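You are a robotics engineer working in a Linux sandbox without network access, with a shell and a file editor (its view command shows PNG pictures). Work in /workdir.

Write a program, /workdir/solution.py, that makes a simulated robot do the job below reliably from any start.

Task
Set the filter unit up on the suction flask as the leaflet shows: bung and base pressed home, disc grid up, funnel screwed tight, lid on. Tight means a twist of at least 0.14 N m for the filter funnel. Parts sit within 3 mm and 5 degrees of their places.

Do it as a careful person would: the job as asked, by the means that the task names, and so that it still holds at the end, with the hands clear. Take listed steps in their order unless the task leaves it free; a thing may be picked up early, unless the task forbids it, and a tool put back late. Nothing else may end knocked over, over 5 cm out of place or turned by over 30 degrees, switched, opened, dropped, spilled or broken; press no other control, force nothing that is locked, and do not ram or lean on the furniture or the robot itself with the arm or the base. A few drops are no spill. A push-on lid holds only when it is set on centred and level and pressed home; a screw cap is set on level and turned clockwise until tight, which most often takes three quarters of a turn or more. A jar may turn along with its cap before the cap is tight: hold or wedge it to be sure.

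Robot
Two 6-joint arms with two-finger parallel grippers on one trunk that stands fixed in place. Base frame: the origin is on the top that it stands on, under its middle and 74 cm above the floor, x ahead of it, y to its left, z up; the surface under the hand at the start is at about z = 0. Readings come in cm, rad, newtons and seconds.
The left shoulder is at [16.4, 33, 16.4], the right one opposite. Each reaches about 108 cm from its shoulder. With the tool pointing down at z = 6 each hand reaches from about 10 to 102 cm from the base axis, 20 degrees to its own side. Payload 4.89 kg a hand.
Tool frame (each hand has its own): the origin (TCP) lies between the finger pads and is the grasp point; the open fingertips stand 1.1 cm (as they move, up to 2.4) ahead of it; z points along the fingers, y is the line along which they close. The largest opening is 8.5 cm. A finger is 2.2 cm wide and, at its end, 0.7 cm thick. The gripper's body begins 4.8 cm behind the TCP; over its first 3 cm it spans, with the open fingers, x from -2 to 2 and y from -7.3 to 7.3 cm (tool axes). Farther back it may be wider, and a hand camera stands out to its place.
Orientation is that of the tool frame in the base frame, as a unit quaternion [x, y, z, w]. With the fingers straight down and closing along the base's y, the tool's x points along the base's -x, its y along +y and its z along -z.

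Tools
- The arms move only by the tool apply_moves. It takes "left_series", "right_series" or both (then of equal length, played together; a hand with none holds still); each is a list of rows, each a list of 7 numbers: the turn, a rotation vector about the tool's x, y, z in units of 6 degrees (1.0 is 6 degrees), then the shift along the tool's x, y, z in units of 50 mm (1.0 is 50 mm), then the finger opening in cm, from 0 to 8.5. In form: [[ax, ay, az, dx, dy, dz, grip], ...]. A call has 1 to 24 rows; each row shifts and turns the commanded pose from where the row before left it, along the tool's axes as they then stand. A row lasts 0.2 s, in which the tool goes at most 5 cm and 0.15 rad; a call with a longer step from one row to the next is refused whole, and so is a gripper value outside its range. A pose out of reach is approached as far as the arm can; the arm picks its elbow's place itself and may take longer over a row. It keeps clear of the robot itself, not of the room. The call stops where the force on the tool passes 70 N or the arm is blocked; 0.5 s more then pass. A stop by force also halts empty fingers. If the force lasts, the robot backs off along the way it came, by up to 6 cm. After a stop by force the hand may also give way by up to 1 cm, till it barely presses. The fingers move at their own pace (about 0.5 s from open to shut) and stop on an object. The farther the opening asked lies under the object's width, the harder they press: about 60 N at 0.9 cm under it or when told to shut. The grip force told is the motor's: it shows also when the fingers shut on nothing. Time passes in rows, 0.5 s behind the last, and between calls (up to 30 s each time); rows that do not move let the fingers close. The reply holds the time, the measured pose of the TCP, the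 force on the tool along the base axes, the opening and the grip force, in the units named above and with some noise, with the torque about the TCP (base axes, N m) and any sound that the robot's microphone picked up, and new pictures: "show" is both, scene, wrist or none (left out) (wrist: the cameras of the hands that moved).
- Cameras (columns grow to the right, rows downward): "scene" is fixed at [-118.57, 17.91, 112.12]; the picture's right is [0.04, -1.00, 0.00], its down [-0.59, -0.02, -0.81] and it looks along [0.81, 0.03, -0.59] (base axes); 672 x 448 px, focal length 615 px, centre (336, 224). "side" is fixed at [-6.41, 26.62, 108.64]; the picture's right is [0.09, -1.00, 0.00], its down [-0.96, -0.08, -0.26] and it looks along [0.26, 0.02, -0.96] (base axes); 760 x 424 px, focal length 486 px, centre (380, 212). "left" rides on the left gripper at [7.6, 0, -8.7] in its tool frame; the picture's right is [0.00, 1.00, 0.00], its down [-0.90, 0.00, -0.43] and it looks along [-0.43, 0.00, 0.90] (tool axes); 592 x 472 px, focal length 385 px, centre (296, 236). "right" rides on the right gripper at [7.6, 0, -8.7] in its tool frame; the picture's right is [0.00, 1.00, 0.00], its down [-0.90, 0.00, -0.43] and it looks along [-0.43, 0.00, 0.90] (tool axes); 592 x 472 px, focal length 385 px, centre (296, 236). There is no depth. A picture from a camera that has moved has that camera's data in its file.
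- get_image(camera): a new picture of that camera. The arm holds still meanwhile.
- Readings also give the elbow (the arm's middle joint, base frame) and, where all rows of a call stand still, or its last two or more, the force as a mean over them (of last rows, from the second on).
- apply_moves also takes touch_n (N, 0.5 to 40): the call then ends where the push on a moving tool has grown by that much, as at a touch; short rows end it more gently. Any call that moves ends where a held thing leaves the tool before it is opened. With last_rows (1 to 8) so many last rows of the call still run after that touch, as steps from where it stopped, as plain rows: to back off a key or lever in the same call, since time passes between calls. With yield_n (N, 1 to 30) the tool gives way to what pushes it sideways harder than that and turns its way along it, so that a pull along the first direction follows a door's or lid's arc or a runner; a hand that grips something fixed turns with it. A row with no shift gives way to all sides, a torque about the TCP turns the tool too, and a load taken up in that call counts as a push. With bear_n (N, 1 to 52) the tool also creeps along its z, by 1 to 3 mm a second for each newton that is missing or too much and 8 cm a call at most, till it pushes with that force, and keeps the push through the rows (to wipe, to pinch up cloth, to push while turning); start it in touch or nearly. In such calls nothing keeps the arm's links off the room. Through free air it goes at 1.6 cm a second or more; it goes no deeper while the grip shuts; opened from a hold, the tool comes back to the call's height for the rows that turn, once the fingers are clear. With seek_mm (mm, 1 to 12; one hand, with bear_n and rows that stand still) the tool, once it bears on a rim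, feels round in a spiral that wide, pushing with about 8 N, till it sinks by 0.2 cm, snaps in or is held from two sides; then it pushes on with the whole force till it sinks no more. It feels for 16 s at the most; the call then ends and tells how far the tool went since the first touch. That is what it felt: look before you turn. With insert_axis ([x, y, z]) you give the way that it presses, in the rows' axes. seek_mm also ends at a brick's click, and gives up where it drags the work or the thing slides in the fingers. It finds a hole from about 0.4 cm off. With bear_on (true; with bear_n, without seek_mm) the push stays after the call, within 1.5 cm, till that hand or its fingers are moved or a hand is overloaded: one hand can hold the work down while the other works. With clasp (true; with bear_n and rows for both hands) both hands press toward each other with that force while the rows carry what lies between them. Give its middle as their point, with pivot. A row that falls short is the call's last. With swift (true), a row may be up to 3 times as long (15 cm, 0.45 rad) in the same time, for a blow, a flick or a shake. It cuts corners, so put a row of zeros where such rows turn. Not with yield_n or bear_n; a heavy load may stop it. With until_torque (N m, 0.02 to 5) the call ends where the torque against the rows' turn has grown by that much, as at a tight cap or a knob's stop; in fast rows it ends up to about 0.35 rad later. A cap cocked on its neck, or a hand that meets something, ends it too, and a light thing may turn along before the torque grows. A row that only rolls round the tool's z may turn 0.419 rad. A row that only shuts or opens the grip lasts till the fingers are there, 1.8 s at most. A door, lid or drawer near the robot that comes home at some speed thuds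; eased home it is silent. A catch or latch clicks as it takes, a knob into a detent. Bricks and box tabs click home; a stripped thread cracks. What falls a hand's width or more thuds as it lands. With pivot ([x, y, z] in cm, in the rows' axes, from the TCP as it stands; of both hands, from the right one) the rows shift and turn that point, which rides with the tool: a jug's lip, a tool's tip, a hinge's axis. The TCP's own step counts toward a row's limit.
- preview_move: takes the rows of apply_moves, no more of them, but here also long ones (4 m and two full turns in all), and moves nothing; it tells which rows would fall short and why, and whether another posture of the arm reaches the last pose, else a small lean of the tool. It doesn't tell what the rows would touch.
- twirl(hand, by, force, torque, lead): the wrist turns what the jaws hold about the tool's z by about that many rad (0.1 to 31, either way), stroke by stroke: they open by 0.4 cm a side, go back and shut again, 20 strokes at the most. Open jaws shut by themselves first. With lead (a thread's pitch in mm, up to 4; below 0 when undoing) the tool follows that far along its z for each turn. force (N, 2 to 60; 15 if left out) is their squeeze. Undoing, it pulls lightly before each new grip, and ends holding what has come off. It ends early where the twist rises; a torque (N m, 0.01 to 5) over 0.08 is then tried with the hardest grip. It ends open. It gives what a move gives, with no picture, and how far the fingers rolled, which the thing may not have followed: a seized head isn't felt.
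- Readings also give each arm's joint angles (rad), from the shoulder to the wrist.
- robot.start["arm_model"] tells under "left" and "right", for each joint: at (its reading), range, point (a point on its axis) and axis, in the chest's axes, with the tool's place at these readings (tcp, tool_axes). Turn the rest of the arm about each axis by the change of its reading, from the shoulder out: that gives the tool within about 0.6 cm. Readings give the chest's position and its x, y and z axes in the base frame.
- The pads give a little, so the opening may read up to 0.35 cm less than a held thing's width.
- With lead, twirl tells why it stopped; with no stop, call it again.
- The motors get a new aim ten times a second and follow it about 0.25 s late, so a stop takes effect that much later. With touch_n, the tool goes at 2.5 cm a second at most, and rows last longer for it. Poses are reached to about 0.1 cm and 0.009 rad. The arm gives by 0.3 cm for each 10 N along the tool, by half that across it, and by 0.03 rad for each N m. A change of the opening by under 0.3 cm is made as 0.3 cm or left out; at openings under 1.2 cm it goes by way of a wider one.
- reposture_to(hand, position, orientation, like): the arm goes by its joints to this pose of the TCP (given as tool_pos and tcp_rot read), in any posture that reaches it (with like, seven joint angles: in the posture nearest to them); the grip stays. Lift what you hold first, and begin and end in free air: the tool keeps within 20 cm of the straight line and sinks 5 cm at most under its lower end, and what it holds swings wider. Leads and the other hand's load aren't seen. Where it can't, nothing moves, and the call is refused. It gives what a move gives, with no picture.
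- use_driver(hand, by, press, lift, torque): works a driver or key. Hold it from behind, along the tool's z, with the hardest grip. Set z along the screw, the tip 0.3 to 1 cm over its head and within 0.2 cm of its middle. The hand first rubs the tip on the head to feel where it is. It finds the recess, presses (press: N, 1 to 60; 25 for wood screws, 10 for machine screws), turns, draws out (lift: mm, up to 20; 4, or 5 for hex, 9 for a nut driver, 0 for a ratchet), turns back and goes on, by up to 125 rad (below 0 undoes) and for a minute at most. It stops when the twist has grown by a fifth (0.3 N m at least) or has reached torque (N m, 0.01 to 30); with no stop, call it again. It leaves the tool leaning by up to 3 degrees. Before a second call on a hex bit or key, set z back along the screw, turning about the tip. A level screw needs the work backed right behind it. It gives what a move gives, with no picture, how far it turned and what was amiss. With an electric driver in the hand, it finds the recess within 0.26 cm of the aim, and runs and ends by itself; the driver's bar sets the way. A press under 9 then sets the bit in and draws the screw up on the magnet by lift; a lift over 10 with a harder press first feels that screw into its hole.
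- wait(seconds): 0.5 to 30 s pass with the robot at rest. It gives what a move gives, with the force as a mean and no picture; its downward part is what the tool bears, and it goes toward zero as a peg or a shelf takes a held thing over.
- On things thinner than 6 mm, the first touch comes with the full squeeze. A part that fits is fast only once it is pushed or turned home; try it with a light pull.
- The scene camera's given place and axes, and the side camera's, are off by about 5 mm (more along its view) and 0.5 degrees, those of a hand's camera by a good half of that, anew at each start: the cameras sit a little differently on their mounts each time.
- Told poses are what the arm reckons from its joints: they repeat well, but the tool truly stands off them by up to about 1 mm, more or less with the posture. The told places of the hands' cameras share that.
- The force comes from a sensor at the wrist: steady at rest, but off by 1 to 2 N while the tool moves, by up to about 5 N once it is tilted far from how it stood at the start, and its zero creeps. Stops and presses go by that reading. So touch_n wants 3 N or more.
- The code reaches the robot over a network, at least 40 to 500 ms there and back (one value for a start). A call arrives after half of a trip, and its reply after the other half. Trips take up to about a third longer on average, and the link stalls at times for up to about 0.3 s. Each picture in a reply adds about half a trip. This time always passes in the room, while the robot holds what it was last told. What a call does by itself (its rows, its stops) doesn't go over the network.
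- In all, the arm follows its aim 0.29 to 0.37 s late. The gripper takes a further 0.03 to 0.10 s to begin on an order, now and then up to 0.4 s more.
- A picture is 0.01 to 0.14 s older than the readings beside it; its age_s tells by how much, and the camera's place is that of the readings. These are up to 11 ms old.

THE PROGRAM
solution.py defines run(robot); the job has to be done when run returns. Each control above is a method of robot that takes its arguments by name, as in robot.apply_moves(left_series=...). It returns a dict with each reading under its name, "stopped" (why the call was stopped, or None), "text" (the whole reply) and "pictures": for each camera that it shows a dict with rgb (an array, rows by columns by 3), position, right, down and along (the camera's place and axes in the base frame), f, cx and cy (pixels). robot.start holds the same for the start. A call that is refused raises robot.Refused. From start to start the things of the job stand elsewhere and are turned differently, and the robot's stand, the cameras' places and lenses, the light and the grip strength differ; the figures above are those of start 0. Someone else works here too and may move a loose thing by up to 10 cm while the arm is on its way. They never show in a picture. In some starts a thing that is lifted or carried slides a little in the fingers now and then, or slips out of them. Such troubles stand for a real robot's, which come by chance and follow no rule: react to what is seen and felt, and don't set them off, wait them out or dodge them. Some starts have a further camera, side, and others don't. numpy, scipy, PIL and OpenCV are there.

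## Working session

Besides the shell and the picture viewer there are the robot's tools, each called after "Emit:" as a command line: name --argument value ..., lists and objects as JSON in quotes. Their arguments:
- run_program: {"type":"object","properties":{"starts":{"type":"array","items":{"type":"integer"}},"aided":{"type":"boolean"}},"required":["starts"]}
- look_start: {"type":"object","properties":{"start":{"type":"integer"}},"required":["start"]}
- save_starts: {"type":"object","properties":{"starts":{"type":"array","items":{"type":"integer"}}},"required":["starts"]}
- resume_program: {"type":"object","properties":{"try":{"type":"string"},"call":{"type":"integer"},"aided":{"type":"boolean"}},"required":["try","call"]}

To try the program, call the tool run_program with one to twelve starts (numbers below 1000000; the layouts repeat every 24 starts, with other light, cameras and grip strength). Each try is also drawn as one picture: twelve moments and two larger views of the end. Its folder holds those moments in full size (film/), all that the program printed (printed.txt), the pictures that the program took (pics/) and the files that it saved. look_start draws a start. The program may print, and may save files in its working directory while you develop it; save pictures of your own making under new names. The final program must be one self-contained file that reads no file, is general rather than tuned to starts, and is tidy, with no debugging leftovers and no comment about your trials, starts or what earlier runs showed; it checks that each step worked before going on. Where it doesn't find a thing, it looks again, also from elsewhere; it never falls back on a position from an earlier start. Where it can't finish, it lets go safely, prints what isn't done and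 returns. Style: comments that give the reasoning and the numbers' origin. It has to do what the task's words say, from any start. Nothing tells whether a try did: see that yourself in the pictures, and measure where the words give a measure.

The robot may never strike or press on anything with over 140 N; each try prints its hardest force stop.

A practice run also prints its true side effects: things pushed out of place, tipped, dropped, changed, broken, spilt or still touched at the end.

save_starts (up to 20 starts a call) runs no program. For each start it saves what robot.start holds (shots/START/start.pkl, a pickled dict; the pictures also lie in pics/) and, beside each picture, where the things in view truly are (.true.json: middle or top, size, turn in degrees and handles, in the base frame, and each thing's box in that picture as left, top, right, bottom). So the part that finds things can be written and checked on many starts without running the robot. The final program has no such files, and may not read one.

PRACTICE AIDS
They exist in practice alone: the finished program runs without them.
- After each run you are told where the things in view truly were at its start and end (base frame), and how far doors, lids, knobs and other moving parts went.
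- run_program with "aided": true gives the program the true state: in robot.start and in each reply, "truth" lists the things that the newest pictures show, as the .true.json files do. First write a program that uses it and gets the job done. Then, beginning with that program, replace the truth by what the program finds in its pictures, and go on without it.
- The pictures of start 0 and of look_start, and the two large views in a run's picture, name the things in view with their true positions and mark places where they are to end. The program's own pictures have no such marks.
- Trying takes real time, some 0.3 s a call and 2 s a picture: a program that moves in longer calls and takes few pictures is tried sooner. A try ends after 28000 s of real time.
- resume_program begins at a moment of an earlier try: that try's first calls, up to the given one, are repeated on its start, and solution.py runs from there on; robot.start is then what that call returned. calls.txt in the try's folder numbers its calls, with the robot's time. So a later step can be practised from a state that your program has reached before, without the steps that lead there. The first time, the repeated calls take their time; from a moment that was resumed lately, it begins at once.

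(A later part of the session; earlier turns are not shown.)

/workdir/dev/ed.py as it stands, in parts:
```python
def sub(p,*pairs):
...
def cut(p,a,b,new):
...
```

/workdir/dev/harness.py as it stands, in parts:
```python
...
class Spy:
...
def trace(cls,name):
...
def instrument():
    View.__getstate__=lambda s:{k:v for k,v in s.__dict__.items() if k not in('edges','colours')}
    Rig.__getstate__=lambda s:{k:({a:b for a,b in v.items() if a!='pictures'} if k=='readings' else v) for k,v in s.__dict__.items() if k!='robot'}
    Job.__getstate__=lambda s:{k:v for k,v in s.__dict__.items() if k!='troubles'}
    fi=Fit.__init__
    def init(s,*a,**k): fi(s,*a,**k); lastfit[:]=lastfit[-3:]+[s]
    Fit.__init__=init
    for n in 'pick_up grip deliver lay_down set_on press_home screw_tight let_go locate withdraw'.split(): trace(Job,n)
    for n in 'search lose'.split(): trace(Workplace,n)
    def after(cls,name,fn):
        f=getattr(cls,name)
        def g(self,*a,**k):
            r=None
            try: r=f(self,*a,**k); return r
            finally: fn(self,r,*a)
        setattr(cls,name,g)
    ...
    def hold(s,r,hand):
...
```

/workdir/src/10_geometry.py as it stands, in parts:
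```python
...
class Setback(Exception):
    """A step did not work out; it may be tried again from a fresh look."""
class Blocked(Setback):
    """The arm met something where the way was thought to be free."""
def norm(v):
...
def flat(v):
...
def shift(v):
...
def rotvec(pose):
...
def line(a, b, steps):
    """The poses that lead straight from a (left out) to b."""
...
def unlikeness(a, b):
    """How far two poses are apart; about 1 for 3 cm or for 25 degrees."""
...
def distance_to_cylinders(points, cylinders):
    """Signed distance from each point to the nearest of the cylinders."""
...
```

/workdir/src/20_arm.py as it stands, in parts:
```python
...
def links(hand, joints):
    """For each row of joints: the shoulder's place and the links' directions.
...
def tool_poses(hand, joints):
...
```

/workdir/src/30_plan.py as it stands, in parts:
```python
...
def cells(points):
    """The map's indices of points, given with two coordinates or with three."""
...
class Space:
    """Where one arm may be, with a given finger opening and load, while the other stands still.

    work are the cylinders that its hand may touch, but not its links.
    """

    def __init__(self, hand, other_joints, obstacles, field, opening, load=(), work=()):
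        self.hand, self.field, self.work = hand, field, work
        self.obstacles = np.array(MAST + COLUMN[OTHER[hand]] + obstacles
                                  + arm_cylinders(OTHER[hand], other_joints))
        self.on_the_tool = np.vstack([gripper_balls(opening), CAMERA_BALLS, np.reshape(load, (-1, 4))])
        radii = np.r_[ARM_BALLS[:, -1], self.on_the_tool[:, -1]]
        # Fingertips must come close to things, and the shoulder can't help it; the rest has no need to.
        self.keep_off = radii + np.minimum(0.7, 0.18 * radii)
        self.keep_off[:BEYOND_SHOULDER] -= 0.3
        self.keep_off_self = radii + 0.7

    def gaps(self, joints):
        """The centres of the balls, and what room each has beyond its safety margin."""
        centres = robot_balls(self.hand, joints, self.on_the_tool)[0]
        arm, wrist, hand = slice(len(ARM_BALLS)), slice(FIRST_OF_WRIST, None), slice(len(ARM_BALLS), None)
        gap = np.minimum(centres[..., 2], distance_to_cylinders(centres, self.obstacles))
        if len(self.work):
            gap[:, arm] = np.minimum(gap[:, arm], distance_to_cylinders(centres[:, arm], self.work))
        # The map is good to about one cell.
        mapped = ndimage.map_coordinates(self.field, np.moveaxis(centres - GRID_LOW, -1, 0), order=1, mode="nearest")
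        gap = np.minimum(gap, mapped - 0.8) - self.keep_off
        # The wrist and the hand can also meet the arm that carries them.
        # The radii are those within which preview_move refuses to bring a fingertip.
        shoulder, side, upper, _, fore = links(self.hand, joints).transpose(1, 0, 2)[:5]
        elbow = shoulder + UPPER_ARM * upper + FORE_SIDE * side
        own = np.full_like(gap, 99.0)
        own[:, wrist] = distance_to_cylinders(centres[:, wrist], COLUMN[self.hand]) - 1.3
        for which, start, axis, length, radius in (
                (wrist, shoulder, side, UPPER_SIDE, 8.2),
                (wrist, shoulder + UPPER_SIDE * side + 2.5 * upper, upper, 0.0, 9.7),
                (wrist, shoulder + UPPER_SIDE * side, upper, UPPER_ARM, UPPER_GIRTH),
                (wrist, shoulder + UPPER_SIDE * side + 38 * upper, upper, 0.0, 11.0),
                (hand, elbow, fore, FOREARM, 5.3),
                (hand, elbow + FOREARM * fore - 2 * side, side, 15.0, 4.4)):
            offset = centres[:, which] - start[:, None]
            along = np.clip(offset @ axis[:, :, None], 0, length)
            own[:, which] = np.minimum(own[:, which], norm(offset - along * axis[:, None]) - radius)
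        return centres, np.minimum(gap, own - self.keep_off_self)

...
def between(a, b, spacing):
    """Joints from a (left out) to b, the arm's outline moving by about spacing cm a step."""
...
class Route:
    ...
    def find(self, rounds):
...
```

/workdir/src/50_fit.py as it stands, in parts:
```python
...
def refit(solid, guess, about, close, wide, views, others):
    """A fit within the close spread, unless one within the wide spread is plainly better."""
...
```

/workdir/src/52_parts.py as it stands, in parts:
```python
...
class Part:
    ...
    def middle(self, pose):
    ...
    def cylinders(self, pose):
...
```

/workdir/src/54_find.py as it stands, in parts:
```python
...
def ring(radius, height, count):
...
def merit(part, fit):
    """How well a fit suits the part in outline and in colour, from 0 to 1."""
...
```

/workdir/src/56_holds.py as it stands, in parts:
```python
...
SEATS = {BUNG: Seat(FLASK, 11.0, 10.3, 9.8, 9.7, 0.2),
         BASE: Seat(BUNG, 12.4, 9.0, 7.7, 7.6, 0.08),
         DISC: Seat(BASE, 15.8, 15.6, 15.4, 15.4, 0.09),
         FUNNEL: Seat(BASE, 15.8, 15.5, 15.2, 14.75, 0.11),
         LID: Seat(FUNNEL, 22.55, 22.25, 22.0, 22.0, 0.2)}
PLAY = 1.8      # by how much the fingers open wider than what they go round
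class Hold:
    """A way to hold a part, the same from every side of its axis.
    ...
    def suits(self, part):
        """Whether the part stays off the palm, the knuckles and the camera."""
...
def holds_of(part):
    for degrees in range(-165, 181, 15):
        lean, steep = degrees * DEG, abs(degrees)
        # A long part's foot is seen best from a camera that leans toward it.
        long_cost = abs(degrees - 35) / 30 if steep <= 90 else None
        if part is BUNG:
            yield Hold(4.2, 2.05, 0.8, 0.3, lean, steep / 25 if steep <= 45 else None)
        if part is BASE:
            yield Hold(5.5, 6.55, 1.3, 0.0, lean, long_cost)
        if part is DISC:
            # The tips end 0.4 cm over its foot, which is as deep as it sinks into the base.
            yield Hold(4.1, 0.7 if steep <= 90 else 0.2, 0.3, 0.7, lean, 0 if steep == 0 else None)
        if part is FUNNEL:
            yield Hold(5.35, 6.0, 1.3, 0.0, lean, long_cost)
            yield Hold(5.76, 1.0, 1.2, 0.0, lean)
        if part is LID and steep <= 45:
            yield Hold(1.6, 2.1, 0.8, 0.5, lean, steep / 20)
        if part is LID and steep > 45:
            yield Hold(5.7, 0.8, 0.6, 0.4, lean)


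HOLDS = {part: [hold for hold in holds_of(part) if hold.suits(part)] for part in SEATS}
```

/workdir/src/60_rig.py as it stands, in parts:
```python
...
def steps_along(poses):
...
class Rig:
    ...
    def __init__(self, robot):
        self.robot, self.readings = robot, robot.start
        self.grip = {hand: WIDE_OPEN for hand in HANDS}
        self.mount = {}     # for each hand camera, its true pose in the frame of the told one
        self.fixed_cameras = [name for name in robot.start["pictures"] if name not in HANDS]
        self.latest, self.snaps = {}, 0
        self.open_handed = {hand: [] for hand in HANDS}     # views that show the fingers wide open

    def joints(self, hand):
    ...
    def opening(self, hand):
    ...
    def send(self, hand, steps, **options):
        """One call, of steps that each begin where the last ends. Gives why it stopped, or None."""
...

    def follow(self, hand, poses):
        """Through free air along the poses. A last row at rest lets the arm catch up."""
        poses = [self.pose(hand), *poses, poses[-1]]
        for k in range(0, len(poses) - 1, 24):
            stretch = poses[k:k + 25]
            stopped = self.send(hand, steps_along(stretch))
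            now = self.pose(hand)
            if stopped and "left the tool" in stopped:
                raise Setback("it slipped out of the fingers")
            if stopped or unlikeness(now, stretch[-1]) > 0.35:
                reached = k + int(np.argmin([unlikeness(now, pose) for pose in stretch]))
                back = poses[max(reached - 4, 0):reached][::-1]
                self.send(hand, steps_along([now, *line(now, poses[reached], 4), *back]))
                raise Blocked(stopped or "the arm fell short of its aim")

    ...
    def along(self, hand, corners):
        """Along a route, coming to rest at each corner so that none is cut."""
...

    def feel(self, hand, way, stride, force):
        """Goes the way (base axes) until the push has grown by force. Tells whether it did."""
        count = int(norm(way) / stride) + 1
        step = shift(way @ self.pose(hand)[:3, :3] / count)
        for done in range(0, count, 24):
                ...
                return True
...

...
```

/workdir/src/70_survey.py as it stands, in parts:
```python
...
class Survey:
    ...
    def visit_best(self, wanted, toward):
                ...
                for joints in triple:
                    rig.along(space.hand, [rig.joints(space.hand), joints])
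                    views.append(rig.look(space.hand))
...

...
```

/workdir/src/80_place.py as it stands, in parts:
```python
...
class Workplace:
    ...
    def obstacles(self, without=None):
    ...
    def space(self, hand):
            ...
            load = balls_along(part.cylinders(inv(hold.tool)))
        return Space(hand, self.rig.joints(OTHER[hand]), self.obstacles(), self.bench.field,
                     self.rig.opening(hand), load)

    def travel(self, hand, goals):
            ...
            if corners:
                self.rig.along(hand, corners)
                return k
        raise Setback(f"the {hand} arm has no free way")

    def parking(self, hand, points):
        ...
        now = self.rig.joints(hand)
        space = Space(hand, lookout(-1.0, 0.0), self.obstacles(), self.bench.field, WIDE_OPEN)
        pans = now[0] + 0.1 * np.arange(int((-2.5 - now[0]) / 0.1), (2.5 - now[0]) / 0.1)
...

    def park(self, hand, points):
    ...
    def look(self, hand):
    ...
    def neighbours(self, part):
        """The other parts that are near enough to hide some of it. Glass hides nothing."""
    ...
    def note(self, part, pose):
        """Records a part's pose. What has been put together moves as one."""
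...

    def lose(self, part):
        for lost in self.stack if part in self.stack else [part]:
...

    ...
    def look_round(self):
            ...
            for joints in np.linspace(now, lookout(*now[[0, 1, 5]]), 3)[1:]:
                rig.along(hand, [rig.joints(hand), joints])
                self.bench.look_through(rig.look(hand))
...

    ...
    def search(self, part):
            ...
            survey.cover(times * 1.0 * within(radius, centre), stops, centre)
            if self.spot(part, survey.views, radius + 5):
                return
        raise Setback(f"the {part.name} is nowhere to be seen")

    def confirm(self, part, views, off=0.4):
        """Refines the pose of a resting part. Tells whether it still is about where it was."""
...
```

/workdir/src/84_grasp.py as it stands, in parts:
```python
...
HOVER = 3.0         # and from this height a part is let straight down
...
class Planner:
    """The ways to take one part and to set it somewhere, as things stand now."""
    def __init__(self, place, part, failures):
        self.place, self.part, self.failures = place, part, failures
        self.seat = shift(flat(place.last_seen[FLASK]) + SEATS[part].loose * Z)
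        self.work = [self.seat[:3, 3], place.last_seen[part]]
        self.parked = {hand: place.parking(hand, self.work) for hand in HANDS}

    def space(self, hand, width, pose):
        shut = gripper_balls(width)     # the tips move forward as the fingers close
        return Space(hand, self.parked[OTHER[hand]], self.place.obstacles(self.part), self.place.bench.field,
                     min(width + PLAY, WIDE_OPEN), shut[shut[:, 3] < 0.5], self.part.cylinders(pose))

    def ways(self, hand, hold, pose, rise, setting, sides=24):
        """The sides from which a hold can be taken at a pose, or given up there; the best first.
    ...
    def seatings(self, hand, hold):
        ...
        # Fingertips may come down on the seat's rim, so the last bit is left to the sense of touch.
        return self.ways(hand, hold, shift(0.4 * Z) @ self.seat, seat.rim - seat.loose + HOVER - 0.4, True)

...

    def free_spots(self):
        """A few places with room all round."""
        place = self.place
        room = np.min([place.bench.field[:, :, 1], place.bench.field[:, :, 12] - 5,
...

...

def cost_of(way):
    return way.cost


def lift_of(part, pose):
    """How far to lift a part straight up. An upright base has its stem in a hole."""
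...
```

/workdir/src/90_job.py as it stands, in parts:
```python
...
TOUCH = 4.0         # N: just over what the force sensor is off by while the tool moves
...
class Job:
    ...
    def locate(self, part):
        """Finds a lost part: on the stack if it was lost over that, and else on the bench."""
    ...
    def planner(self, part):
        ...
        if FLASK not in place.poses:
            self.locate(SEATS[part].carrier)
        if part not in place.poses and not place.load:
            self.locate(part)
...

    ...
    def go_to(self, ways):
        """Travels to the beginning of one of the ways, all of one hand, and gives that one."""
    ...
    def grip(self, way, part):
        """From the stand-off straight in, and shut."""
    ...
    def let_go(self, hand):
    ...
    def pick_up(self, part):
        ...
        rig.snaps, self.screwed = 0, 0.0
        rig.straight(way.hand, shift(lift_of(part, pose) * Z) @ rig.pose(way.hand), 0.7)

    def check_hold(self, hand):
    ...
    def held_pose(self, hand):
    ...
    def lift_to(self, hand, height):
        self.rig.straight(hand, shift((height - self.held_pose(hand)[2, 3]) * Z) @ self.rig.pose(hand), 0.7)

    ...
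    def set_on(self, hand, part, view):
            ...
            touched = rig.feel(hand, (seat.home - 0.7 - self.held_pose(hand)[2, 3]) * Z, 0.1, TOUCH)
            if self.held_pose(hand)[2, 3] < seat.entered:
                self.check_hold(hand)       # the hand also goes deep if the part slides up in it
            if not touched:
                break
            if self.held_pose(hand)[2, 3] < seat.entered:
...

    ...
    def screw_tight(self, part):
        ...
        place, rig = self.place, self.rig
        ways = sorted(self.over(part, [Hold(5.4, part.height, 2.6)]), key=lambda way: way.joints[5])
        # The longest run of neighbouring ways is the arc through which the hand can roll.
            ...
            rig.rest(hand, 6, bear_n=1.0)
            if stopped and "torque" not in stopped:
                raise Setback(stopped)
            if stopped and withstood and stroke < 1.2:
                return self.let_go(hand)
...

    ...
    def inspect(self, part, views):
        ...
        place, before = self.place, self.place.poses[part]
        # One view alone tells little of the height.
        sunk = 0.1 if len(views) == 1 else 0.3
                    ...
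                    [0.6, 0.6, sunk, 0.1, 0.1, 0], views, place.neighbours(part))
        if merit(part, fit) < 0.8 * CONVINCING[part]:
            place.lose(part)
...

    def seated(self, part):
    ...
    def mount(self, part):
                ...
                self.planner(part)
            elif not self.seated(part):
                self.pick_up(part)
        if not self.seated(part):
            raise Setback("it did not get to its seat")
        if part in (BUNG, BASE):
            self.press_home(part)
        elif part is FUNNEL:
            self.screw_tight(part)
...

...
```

```bash
cd /workdir/runs; awk -F'[][ ]' '$2>=257 && $2<=300' 031_start8/log.txt | cut -c1-230; echo;  grep -n "spot\|sightings" 031_start11/log.txt | cut -c1-200 | head -40; awk -F'[][ ]' '$2>=290 && $2<=304' 031_start11/log.txt | cut -c1-230;  awk -F'[][ ]' '$2>=345 && $2<=385' 031_start11/log.txt | cut -c1-230
```

```text
[257 436s] inspect True disc 2 s0.86 n116 [ 20.7  -32.23  15.81] tilt 0.7 z 15.36 TRUE [20.7, -32.3, 15.9] y147.0 t0 z15.4
[257 436s] CHECKPOINT
[257 436s] pick_up funnel
[260 450s] confirm funnel True 1 m0.70 s0.70 n383 [ 25.53 -50.61   2.84] tilt 91.0 z 2.91 TRUE [25.7, -50.7, 2.8] y-175.0 t91 z-0.1
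[263 453s] confirm funnel True 1 m0.76 s0.76 n492 [ 25.57 -50.6    2.88] tilt 91.2 z 2.97 TRUE [25.7, -50.7, 2.8] y-175.0 t91 z-0.1
[263 453s] grip way(right -135 c16.1) funnel
[265 458s]   r {'touch_n': 6.0} n20 g7.6 [28.85, -50.12, 3.5] F [0.4, 2.6, 2.3] M [-0.15, -0.12, 0.25] op 7.59 0.0 
[266 461s]   r {} n3 g5.1 [28.86, -50.11, 3.51] F [0.0, 2.6, 2.3] M [-0.16, -0.14, 0.26] op 5.63 28.2 
[267 464s] deliver right funnel
[268 466s] hold funnel ['0.67', '0.67'] 424 [-0.12 -0.01 -0.04  0.29 -0.02 -0.29] [ 25.46 -50.47   5.89] tilt 91.1 z 5.97 TRUE [25.6, -50.6, 5.9] y-114.0 t91 z2.8
[268 473s] lay_down right
[269 490s]   r {} n10 g5.1 [36.34, -40.61, 9.64] F [-0.2, 1.8, 0.7] M [-0.19, -0.05, 0.07] op 4.95 0.2 ['st 10: the held thing left the tool']
[269 490s] SETBACK Setback('it slipped out of the fingers')
[270 492s] CHECKPOINT
[270 492s] locate funnel
[270 492s] search funnel
[287 517s]   sightings [(0.49, 39, -43, 90), (0.14, 43, -39, 90), (0.09, 20, -38, 91)]
[287 517s] spot funnel True 2 [ 39.1  -43.73   2.7 ] tilt 90.5 z 2.73 TRUE [39.3, -44.0, 2.9] y-43.0 t91 z-0.8
[287 517s] pick_up funnel
[289 532s] confirm funnel True 1 m0.63 s0.63 n298 [ 39.25 -43.91   2.72] tilt 90.6 z 2.76 TRUE [39.3, -44.0, 2.9] y-43.0 t91 z-0.8
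[289 532s] confirm lid True 1 m0.94 s0.94 n93 [ 44.17 -48.07   1.21] tilt 0.0 z -0.09 TRUE [44.2, -48.1, 1.3] y-85.0 t0 z0.0
[292 535s] confirm funnel True 1 m0.67 s0.67 n437 [ 39.22 -43.9    2.85] tilt 91.2 z 2.93 TRUE [39.3, -44.0, 2.9] y-43.0 t91 z-0.8
[292 535s] grip way(right -105 c12.1) funnel
[294 538s]   r {'touch_n': 6.0} n20 g7.6 [41.35, -41.62, 3.6] F [0.9, 1.1, 1.0] M [-0.12, 0.12, 0.02] op 7.57 0.0 
[295 540s]   r {} n3 g5.1 [41.36, -41.61, 3.59] F [0.7, 1.0, 1.0] M [-0.11, 0.11, 0.01] op 5.61 27.7 
[296 542s] deliver right funnel
[297 544s] hold funnel ['0.61', '0.60'] 430 [ 0.04  0.    0.03  0.09  0.45 -0.33] [ 39.15 -43.87   5.78] tilt 91.3 z 5.86 TRUE [39.2, -43.9, 5.8] y-42.0 t91 z2.1
[297 550s] lay_down right
[300 570s]   r {'touch_n': 4.0} n24 g5.1 [59.15, -44.18, 4.43] F [1.5, 0.2, 0.0] M [-0.04, 0.21, 0.03] op 5.61 27.7 

2:[51 72s]   sightings [(0.69, 49, -53, 0), (0.15, 72, -42, 0), (0.13, 0, 13, 0)]
3:[51 72s] spot flask True 6 [ 49.83 -53.71   5.5 ] tilt 0.0 z 0.00 TRUE [49.8, -54.0, 5.5] y-105.0 t0 z0.0
4:[92 140s]   sightings [(0.65, 49, -53, 0), (0.11, 72, -42, 0), (0.07, -8, -13, 0)]
5:[92 140s] spot flask True 12 [ 49.82 -53.71   5.5 ] tilt 0.0 z 0.00 TRUE [49.8, -54.0, 5.5] y-105.0 t0 z0.0
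6:[92 147s]   sightings [(0.85, 28, -14, 0), (0.16, 0, 12, 62), (0.04, 19, -5, 0)]
7:[92 147s] spot bung True 12 [ 28.5  -14.54   1.28] tilt 0.0 z -0.07 TRUE [28.6, -14.7, 1.4] y3.0 t0 z0.0
8:[92 160s]   sightings [(0.82, 72, -42, 0), (0.34, 50, -32, 90), (0.27, 49, -29, 104)]
9:[92 160s] spot base True 12 [ 72.62 -42.65   4.77] tilt 0.0 z 0.67 TRUE [72.7, -42.7, 4.7] y169.0 t0 z0.6
10:[92 163s]   sightings [(0.89, 41, -24, 0), (0.53, 33, -32, 0), (0.37, 49, -54, 180)]
11:[92 163s] spot disc True 12 [ 41.27 -24.26   0.44] tilt 0.0 z -0.01 TRUE [41.3, -24.4, 0.5] y-22.0 t0 z0.0
12:[92 169s]   sightings [(0.5, 73, -42, 0), (0.27, 48, -30, 92), (0.1, 38, -65, 89)]
13:[92 169s] spot funnel False 12  TRUE [50.3, -32.8, 2.8] y175.0 t91 z-0.1
14:[92 174s]   sightings [(0.87, 34, -32, 0), (0.51, 40, -24, 143), (0.3, 46, 14, 142)]
15:[92 174s] spot lid True 12 [ 34.57 -32.39   1.36] tilt 0.0 z 0.06 TRUE [34.6, -32.5, 1.3] y74.0 t0 z0.0
115:[242 447s]   sightings [(0.32, 48, -32, 180), (0.25, 52, -31, 91), (0.15, 51, -53, 0)]
116:[242 447s] spot funnel False 2  TRUE [50.3, -32.8, 2.8] y175.0 t91 z-0.1
117:[288 525s]   sightings [(0.5, 50, -32, 90), (0.09, 28, -57, 92), (0.05, 18, -1, 92)]
118:[288 526s] spot funnel True 9 [ 50.26 -32.77   2.75] tilt 90.3 z 2.77 TRUE [50.3, -32.8, 2.8] y175.0 t91 z-0.1
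126:[297 543s]   sightings [(0.62, 43, -26, 91), (0.16, 49, -27, 89)]
127:[297 544s] spot funnel True 1 [ 43.4  -26.24   2.89] tilt 91.0 z 2.96 TRUE [43.4, -26.3, 2.9] y75.0 t91 z-1.3
176:[373 700s]   sightings [(0.91, 36, -32, 0), (0.46, 34, -59, 142), (0.4, 24, -44, 141)]
177:[373 700s] spot lid True 2 [ 36.29 -32.76   1.32] tilt 0.0 z 0.02 TRUE [36.3, -32.8, 1.3] y102.0 t0 z0.0
[292 536s] confirm funnel True 1 m0.64 s0.64 n280 [ 50.33 -32.79   2.74] tilt 90.6 z 2.78 TRUE [50.3, -32.8, 2.8] y175.0 t91 z-0.1
[292 536s] confirm lid True 1 m0.95 s0.95 n93 [ 34.64 -32.44   1.34] tilt 0.0 z 0.04 TRUE [34.6, -32.5, 1.3] y74.0 t0 z0.0
[295 539s] confirm funnel False 1 m0.00 s0.03 n414 [ 50.4  -32.64   2.74] tilt 90.5 z 2.78 TRUE [43.4, -26.3, 2.9] y75.0 t91 z-1.3
[297 542s] confirm funnel False 1 m0.00 s0.02 n280 [ 50.34 -32.59   2.74] tilt 90.7 z 2.78 TRUE [43.4, -26.3, 2.9] y75.0 t91 z-1.3
[297 542s] confirm lid True 1 m0.95 s0.95 n93 [ 34.65 -32.45   1.33] tilt 0.0 z 0.03 TRUE [34.6, -32.5, 1.3] y74.0 t0 z0.0
[297 542s] lose funnel
[297 543s]   sightings [(0.62, 43, -26, 91), (0.16, 49, -27, 89)]
[297 544s] spot funnel True 1 [ 43.4  -26.24   2.89] tilt 91.0 z 2.96 TRUE [43.4, -26.3, 2.9] y75.0 t91 z-1.3
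[299 547s] confirm funnel True 1 m0.66 s0.66 n282 [ 43.41 -26.19   2.87] tilt 91.3 z 2.96 TRUE [43.4, -26.3, 2.9] y75.0 t91 z-1.3
[302 550s] confirm funnel True 1 m0.68 s0.68 n412 [ 43.43 -26.2    2.81] tilt 91.7 z 2.93 TRUE [43.4, -26.3, 2.9] y75.0 t91 z-1.3
[302 550s] grip way(left 60 c1.6) funnel
[304 554s]   l {'touch_n': 6.0} n20 g7.1 [41.04, -25.65, 3.41] F [-0.3, 1.1, -1.3] M [-0.17, -0.16, -0.08] op 7.12 0.1 
[345 655s] CHECKPOINT
[345 655s] pick_up lid
[348 661s] confirm lid True 1 m0.89 s0.89 n87 [ 34.54 -32.42   1.33] tilt 0.0 z 0.03 TRUE [34.6, -32.5, 1.3] y74.0 t0 z0.0
[351 663s] confirm lid True 1 m0.96 s0.96 n122 [ 34.56 -32.41   1.3 ] tilt 0.0 z -0.00 TRUE [34.6, -32.5, 1.3] y74.0 t0 z0.0
[351 663s] grip way(right -15 c1.6) lid
[353 667s]   r {'touch_n': 6.0} n20 g3.4 [34.48, -32.4, 3.78] F [-0.2, 0.8, 0.2] M [-0.12, -0.03, 0.07] op 3.4 0.0 
[354 668s]   r {} n3 g0.9 [34.48, -32.39, 3.79] F [0.1, 0.7, 0.5] M [-0.11, -0.01, 0.06] op 1.6 42.6 
[355 670s] deliver right lid
[356 671s] hold lid ['0.90', '0.90'] 118 [-0.13  0.01 -0.05  0.01 -0.61  0.  ] [ 34.55 -32.37   4.33] tilt 0.5 z 3.03 TRUE [34.6, -32.4, 4.3] y74.0 t0 z3.0
[357 673s]   r {} n18 g0.9 [39.31, -35.6, 11.5] F [-0.1, 1.3, 0.0] M [-0.2, -0.01, 0.06] op 0.88 0.0 ['st 4: the held thing left the tool']
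[357 673s] SETBACK Setback('it slipped out of the fingers')
[358 674s] CHECKPOINT
[358 674s] locate lid
[358 674s] search lid
[373 700s]   sightings [(0.91, 36, -32, 0), (0.46, 34, -59, 142), (0.4, 24, -44, 141)]
[373 700s] spot lid True 2 [ 36.29 -32.76   1.32] tilt 0.0 z 0.02 TRUE [36.3, -32.8, 1.3] y102.0 t0 z0.0
[373 700s] pick_up lid
[375 706s] confirm lid True 1 m0.89 s0.89 n95 [ 36.32 -32.78   1.31] tilt 0.0 z 0.01 TRUE [36.3, -32.8, 1.3] y102.0 t0 z0.0
[378 709s] confirm lid True 1 m0.85 s0.85 n127 [ 36.34 -32.78   1.29] tilt 0.0 z -0.01 TRUE [36.3, -32.8, 1.3] y102.0 t0 z0.0
[378 709s] grip way(right -0 c2.1) lid
[380 713s]   r {'touch_n': 6.0} n21 g3.4 [36.4, -32.83, 3.67] F [0.1, 0.4, 0.8] M [-0.04, 0.02, 0.02] op 3.4 0.1 
[381 714s]   r {} n3 g0.9 [36.39, -32.83, 3.68] F [-0.2, 0.3, 0.9] M [-0.04, -0.01, 0.01] op 1.6 42.9 
[382 716s] deliver right lid
[383 717s] hold lid ['0.73', '0.71'] 120 [-0.06  0.01 -0.06  0.03 -0.4   0.  ] [ 36.29 -32.77   4.33] tilt 0.2 z 3.03 TRUE [36.3, -32.8, 4.4] y102.0 t0 z3.1
```

```bash
cd /workdir/dev; cat > e1.py <<'E'
from ed import *
cut('src/60_rig.py',"    def follow","    def feel",'''    def play(self, hand, poses):
        """Along the poses, with a last row at rest to let the arm catch up. Gives what was amiss, or None."""
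        poses = [self.pose(hand), *poses, poses[-1]]
        for k in range(0, len(poses) - 1, 24):
            stretch = poses[k:k + 25]
            stopped = self.send(hand, steps_along(stretch))
            if stopped or unlikeness(self.pose(hand), stretch[-1]) > 0.35:
                return stopped or "the arm fell short of its aim"
        return None

    def follow(self, hand, poses):
        """Through free air along the poses; and back again if the air isn't free after all."""
        before = self.joints(hand)
        amiss = self.play(hand, poses)
        if amiss and "left the tool" in amiss:
            raise Setback("it slipped out of the fingers")
        if amiss:
            moving = 2 if "upper arm" in amiss else 3 if "forearm" in amiss else 6
            self.bumps[hand].append((self.joints(hand), LEVER * (np.arange(6) < moving)))
            self.play(hand, self.poses_to(hand, before))
            raise Blocked(amiss)

    def straight(self, hand, goal, stride=2.0):
        change = inv(self.pose(hand)) @ goal
        steps = int(max(norm(change[:3, 3]) / stride, norm(rotvec(change)) / 0.1)) + 1
        self.follow(hand, line(self.pose(hand), goal, steps))

    def move_by(self, hand, offset):
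        self.straight(hand, shift(offset) @ self.pose(hand), 0.7)

    def poses_to(self, hand, joints):
        """Tool poses along a straight move of the joints, under a row's limits of 5 cm and 0.15 rad apart."""
        poses, fine = [self.pose(hand)], tool_poses(hand, between(self.joints(hand), joints, 0.4))
        for pose in fine[:-1]:
            step = inv(poses[-1]) @ pose
            if norm(step[:3, 3]) > 3.8 or np.trace(step) < 2 + 2 * np.cos(0.105):
                poses.append(pose)
        return poses[1:] + [fine[-1]]

    def go(self, hand, joints):
        self.follow(hand, self.poses_to(hand, joints))

''')
sub('src/60_rig.py',("        self.open_handed = ","        self.bumps = {hand: [] for hand in HANDS}     # joints at which an arm was stopped, and their weights\n        self.open_handed = "))
sub('src/70_survey.py',("rig.along(space.hand, [rig.joints(space.hand), joints])","rig.go(space.hand, joints)"))
sub('src/30_plan.py',("""    work are the cylinders that its hand may touch, but not its links.
""","""    bumps are postures to keep away from, and work the cylinders that the hand
    may touch, but not the links.
"""),("obstacles, field, opening, load=(), work=()):\n        self.hand, self.field, self.work = hand, field, work","obstacles, field, bumps, opening, load=(), work=()):\n        self.hand, self.field, self.bumps, self.work = hand, field, bumps, work"),
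("        # The wrist and the hand can also","        for bump, weights in self.bumps:\n            gap[:, 0] = np.minimum(gap[:, 0], norm((joints - bump) * weights) / 4 - 2)\n        # The wrist and the hand can also"))
sub('src/80_place.py',("self.obstacles(), self.bench.field,\n                     self.rig.opening(hand), load)","self.obstacles(), self.bench.field,\n                     self.rig.bumps[hand], self.rig.opening(hand), load)"),
("self.bench.field, WIDE_OPEN)","self.bench.field, self.rig.bumps[hand], WIDE_OPEN)"),
("                self.rig.along(hand, corners)\n","                for corner in corners[1:]:      # it comes to rest at each, so that none is cut\n                    self.rig.go(hand, corner)\n"),
("rig.along(hand, [rig.joints(hand), joints])","rig.go(hand, joints)"),
("    def lose(self",'''    def supposing(self, spot, stack):
        """The workplace as it would be with that stack at that spot."""
        trial = copy.copy(self)
        trial.poses, trial.last_seen, trial.stack = dict(self.poses), dict(self.last_seen), stack
        trial.note(FLASK, shift(spot))
        return trial

    def lose(self'''),
("""            if self.spot(part, survey.views, radius + 5):
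                return
""","""            # Any one of the parts that have been put together tells where they all are.
            if any(self.spot(sought, survey.views, radius + 5)
                   for sought in (self.stack if part in self.stack else [part])):
                return
"""))
sub('src/56_holds.py',("        if part is BUNG:\n","        if part is FLASK and steep <= 90:\n            yield Hold(4.2, 10.4, 1.0, 0.0, lean)\n        if part is BUNG:\n"),("if hold.suits(part)] for part in SEATS}","if hold.suits(part)] for part in PARTS}\n# For screwing, the funnel is taken from above, as deep as the knuckles allow.\nTWIST = Hold(5.4, FUNNEL.height, 2.6)"))
sub('src/84_grasp.py',("""        self.seat = shift(flat(place.last_seen[FLASK]) + SEATS[part].loose * Z)
        self.work = [self.seat[:3, 3], place.last_seen[part]]
""","""        self.work = [flat(place.last_seen[FLASK]), place.last_seen[part]]
"""),("""self.place.bench.field,
                     min(width + PLAY, WIDE_OPEN), shut[shut[:, 3] < 0.5], self.part.cylinders(pose))""","""self.place.bench.field,
                     self.place.rig.bumps[hand], min(width + PLAY, WIDE_OPEN), shut[shut[:, 3] < 0.5],
                     self.part.cylinders(pose))"""),
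("        return self.ways(hand, hold, shift(0.4 * Z) @ self.seat, seat.rim - seat.loose + HOVER - 0.4, True)","        foot = seat.loose + 0.4\n        return self.ways(hand, hold, shift(self.work[0] + foot * Z), seat.rim + HOVER - foot, True)"),
("""    def free_spots(self):
        \"\"\"A few places with room all round.\"\"\"
""","""    def free_spots(self):
        \"\"\"A few places with room all round.\"\"\"
"""),
("def cost_of",'''def crampedness(place, spot):
    """The cost of turning the funnel by half a turn, if the flask stood at that spot."""
    trial = place.supposing(spot, PARTS[:PARTS.index(FUNNEL) + 1])
    planner = Planner(trial, FUNNEL, [])
    options = [planner.ways(hand, TWIST, trial.poses[FUNNEL], HOVER, False) for hand in HANDS]
    return min((ways[11].cost for ways in options if len(ways) > 11), default=np.inf)


def removal(planner):
    """The ways to take the flask by its neck, and a short step that gives the arms room to work on it."""
    place, here = planner.place, planner.work[0]
    others = MAST + COLUMN["left"] + COLUMN["right"]
    others += [c for part, pose in place.poses.items() if norm(flat(pose[:3, 3]) - here) > 1
               for c in part.cylinders(pose)]
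    takings = sorted((way for hand in HANDS for hold in HOLDS[FLASK]
                      for way in planner.takings(hand, hold, shift(here))), key=cost_of)
    for distance in (4.0, 8.0):
        spots = here + ring(distance, 0, 12)
        room = np.minimum(place.bench.field[cells(spots + Z)], distance_to_cylinders(spots + Z, others))
        spots = spots[(room > FLASK.radius + 1) & (place.top[cells(spots[:, :2])] > 0)]
        costs = np.array([crampedness(place, spot) for spot in spots])
        for spot in spots[np.argsort(costs)[:np.isfinite(costs).sum()]]:
            there = Planner(place.supposing(spot, place.stack), FLASK, [])
            for way in takings[:60]:
                if any(np.allclose(way.tool, other.tool) for other in there.takings(way.hand, way.hold, shift(spot))):
                    return way, spot - here
    raise Setback("the flask stands where no hand can work on it")


def cost_of'''))
sub('src/84_grasp.py',('"""The ways to take the flask by its neck, and','"""A way to take the flask by its neck, and'))
sub('src/90_job.py',
("            self.locate(SEATS[part].carrier)\n","            self.locate(FLASK)\n"),
("        rig.straight(way.hand, shift(lift_of(part, pose) * Z) @ rig.pose(way.hand), 0.7)\n",'''        rig.move_by(way.hand, lift_of(part, pose) * Z)

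    def make_room(self):
        """Sets the flask a little aside, if it stands too close by a shoulder to be worked on."""
        place, rig = self.place, self.rig
        planner = self.planner(FLASK)
        if crampedness(place, planner.work[0]) < np.inf:
            return
        way, step = removal(planner)
        place.park(OTHER[way.hand], planner.work)
        if self.find(way.hand, FLASK, way.joints):
            self.go_to([way])
            if place.confirm(FLASK, [place.look(way.hand)], 0.2):
                self.grip(way, FLASK)
                rig.move_by(way.hand, 0.6 * Z)
                rig.move_by(way.hand, step)
                rig.feel(way.hand, -1.2 * Z, 0.1, TOUCH)
                place.note(FLASK, shift(step) @ place.poses[FLASK])
                return self.let_go(way.hand)
        raise Setback("the flask is not where it was seen")
'''),
("self.rig.straight(hand, shift((height - self.held_pose(hand)[2, 3]) * Z) @ self.rig.pose(hand), 0.7)","self.rig.move_by(hand, (height - self.held_pose(hand)[2, 3]) * Z)"),
("""            if self.held_pose(hand)[2, 3] < seat.entered:
                self.place.note""","""            if self.held_pose(hand)[2, 3] < seat.entered:
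                if self.held_pose(hand)[2, 3] > seat.loose + 0.4:       # it rubs on the way in
                    rig.feel(hand, (seat.loose - self.held_pose(hand)[2, 3]) * Z, 0.1, 2.5 * TOUCH)
                self.place.note"""),
("[Hold(5.4, part.height, 2.6)]","[TWIST]"),
("""            if stopped and "torque" not in stopped:
                raise Setback(stopped)
""","""            if "torque" not in stopped if stopped else stroke < sweep / 3:
                raise Setback(stopped or "the hand cannot turn there")
"""))
cut('src/90_job.py',"        # One view alone tells little","        if merit(part, fit) <",'''        # One view alone tells little of the height. The part may have sunk in since it was let go.
        sunk = 0.1 if len(views) == 1 else 0.3
        guesses = [before, shift(flat(part.middle(before)) + SEATS[part].loose * Z)]
        fit = max((refit(part.solid, guess, shift(part.middle(guess)), [0.15, 0.15, sunk / 2, 0.03, 0.03, 0],
                         [0.6, 0.6, sunk, 0.1, 0.1, 0], views, place.neighbours(part)) for guess in guesses),
                  key=lambda fit: fit.support)
''')
sub('src/90_job.py',("""            elif not self.seated(part):
                self.pick_up(part)
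        if not self.seated(part):
            raise Setback("it did not get to its seat")
""","""            elif not self.seated(part):
                if part is not LID:
                    self.make_room()
                self.pick_up(part)
        if not self.seated(part):
            raise Setback("it did not get to its seat")
"""))
sub('dev/harness.py',("let_go locate withdraw","let_go locate withdraw make_room"),("[:130]","[:170]"))
E
python3 e1.py; grep -n "along(" ../src/*.py | grep -v "steps_along\|balls_along"; python3 t_find.py "range(24)"
```

```text
multiprocessing.pool.RemoteTraceback: 
"""
Traceback (most recent call last):
  File "/workdir/dev/t_find.py", line 20, in one
    F=sightings(p,S['stations'],region,H); P=true_pose(p.name,T)
  File "/workdir/src/54_find.py", line 177, in sightings
    found.append(fit_any_rest(part, spot, near) if standing is None
                 ~~~~~~~~~~~~^^^^^^^^^^^^^^^^^^
  File "/workdir/src/54_find.py", line 134, in fit_any_rest
    rough = [fit_on_bench(part, shift(-ahead * flat(guess[:3, 2])) @ guess, views[:3], 0.7, 0.15,
             ~~~~~~~~~~~~^^^^^^^^^^^^^^^^^^^^^^^^^^^^^^^^^^^^^^^^^^^^^^^^^^^^^^^^^^^^^^^^^^^^^^^^
  File "/workdir/src/54_find.py", line 119, in fit_on_bench
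    fit = Fit(part.solid, guess, about, spread, views, others, samples, polish)
  File "/workdir/src/50_fit.py", line 126, in __init__
    results = self.search(samples)
  File "/workdir/src/50_fit.py", line 161, in search
    for view, points, _, normals in self.outlines(np.zeros(6)):
                                    ~~~~~~~~~~~~~^^^^^^^^^^^^^
  File "/workdir/src/50_fit.py", line 147, in outlines
    shown = view.shows(points) & ~view.hidden(points, [*self.others, *view.held])
                                                                      ^^^^^^^^^
AttributeError: 'View' object has no attribute 'held'
"""

The above exception was the direct cause of the following exception:

Traceback (most recent call last):
  File "/workdir/dev/t_find.py", line 27, in <module>
    for o in Pool(2).imap(one,eval(sys.argv[1])): o and print(o)
             ~~~~~~~~~~~~^^^^^^^^^^^^^^^^^^^^^^^
AttributeError: 'View' object has no attribute 'held'
```

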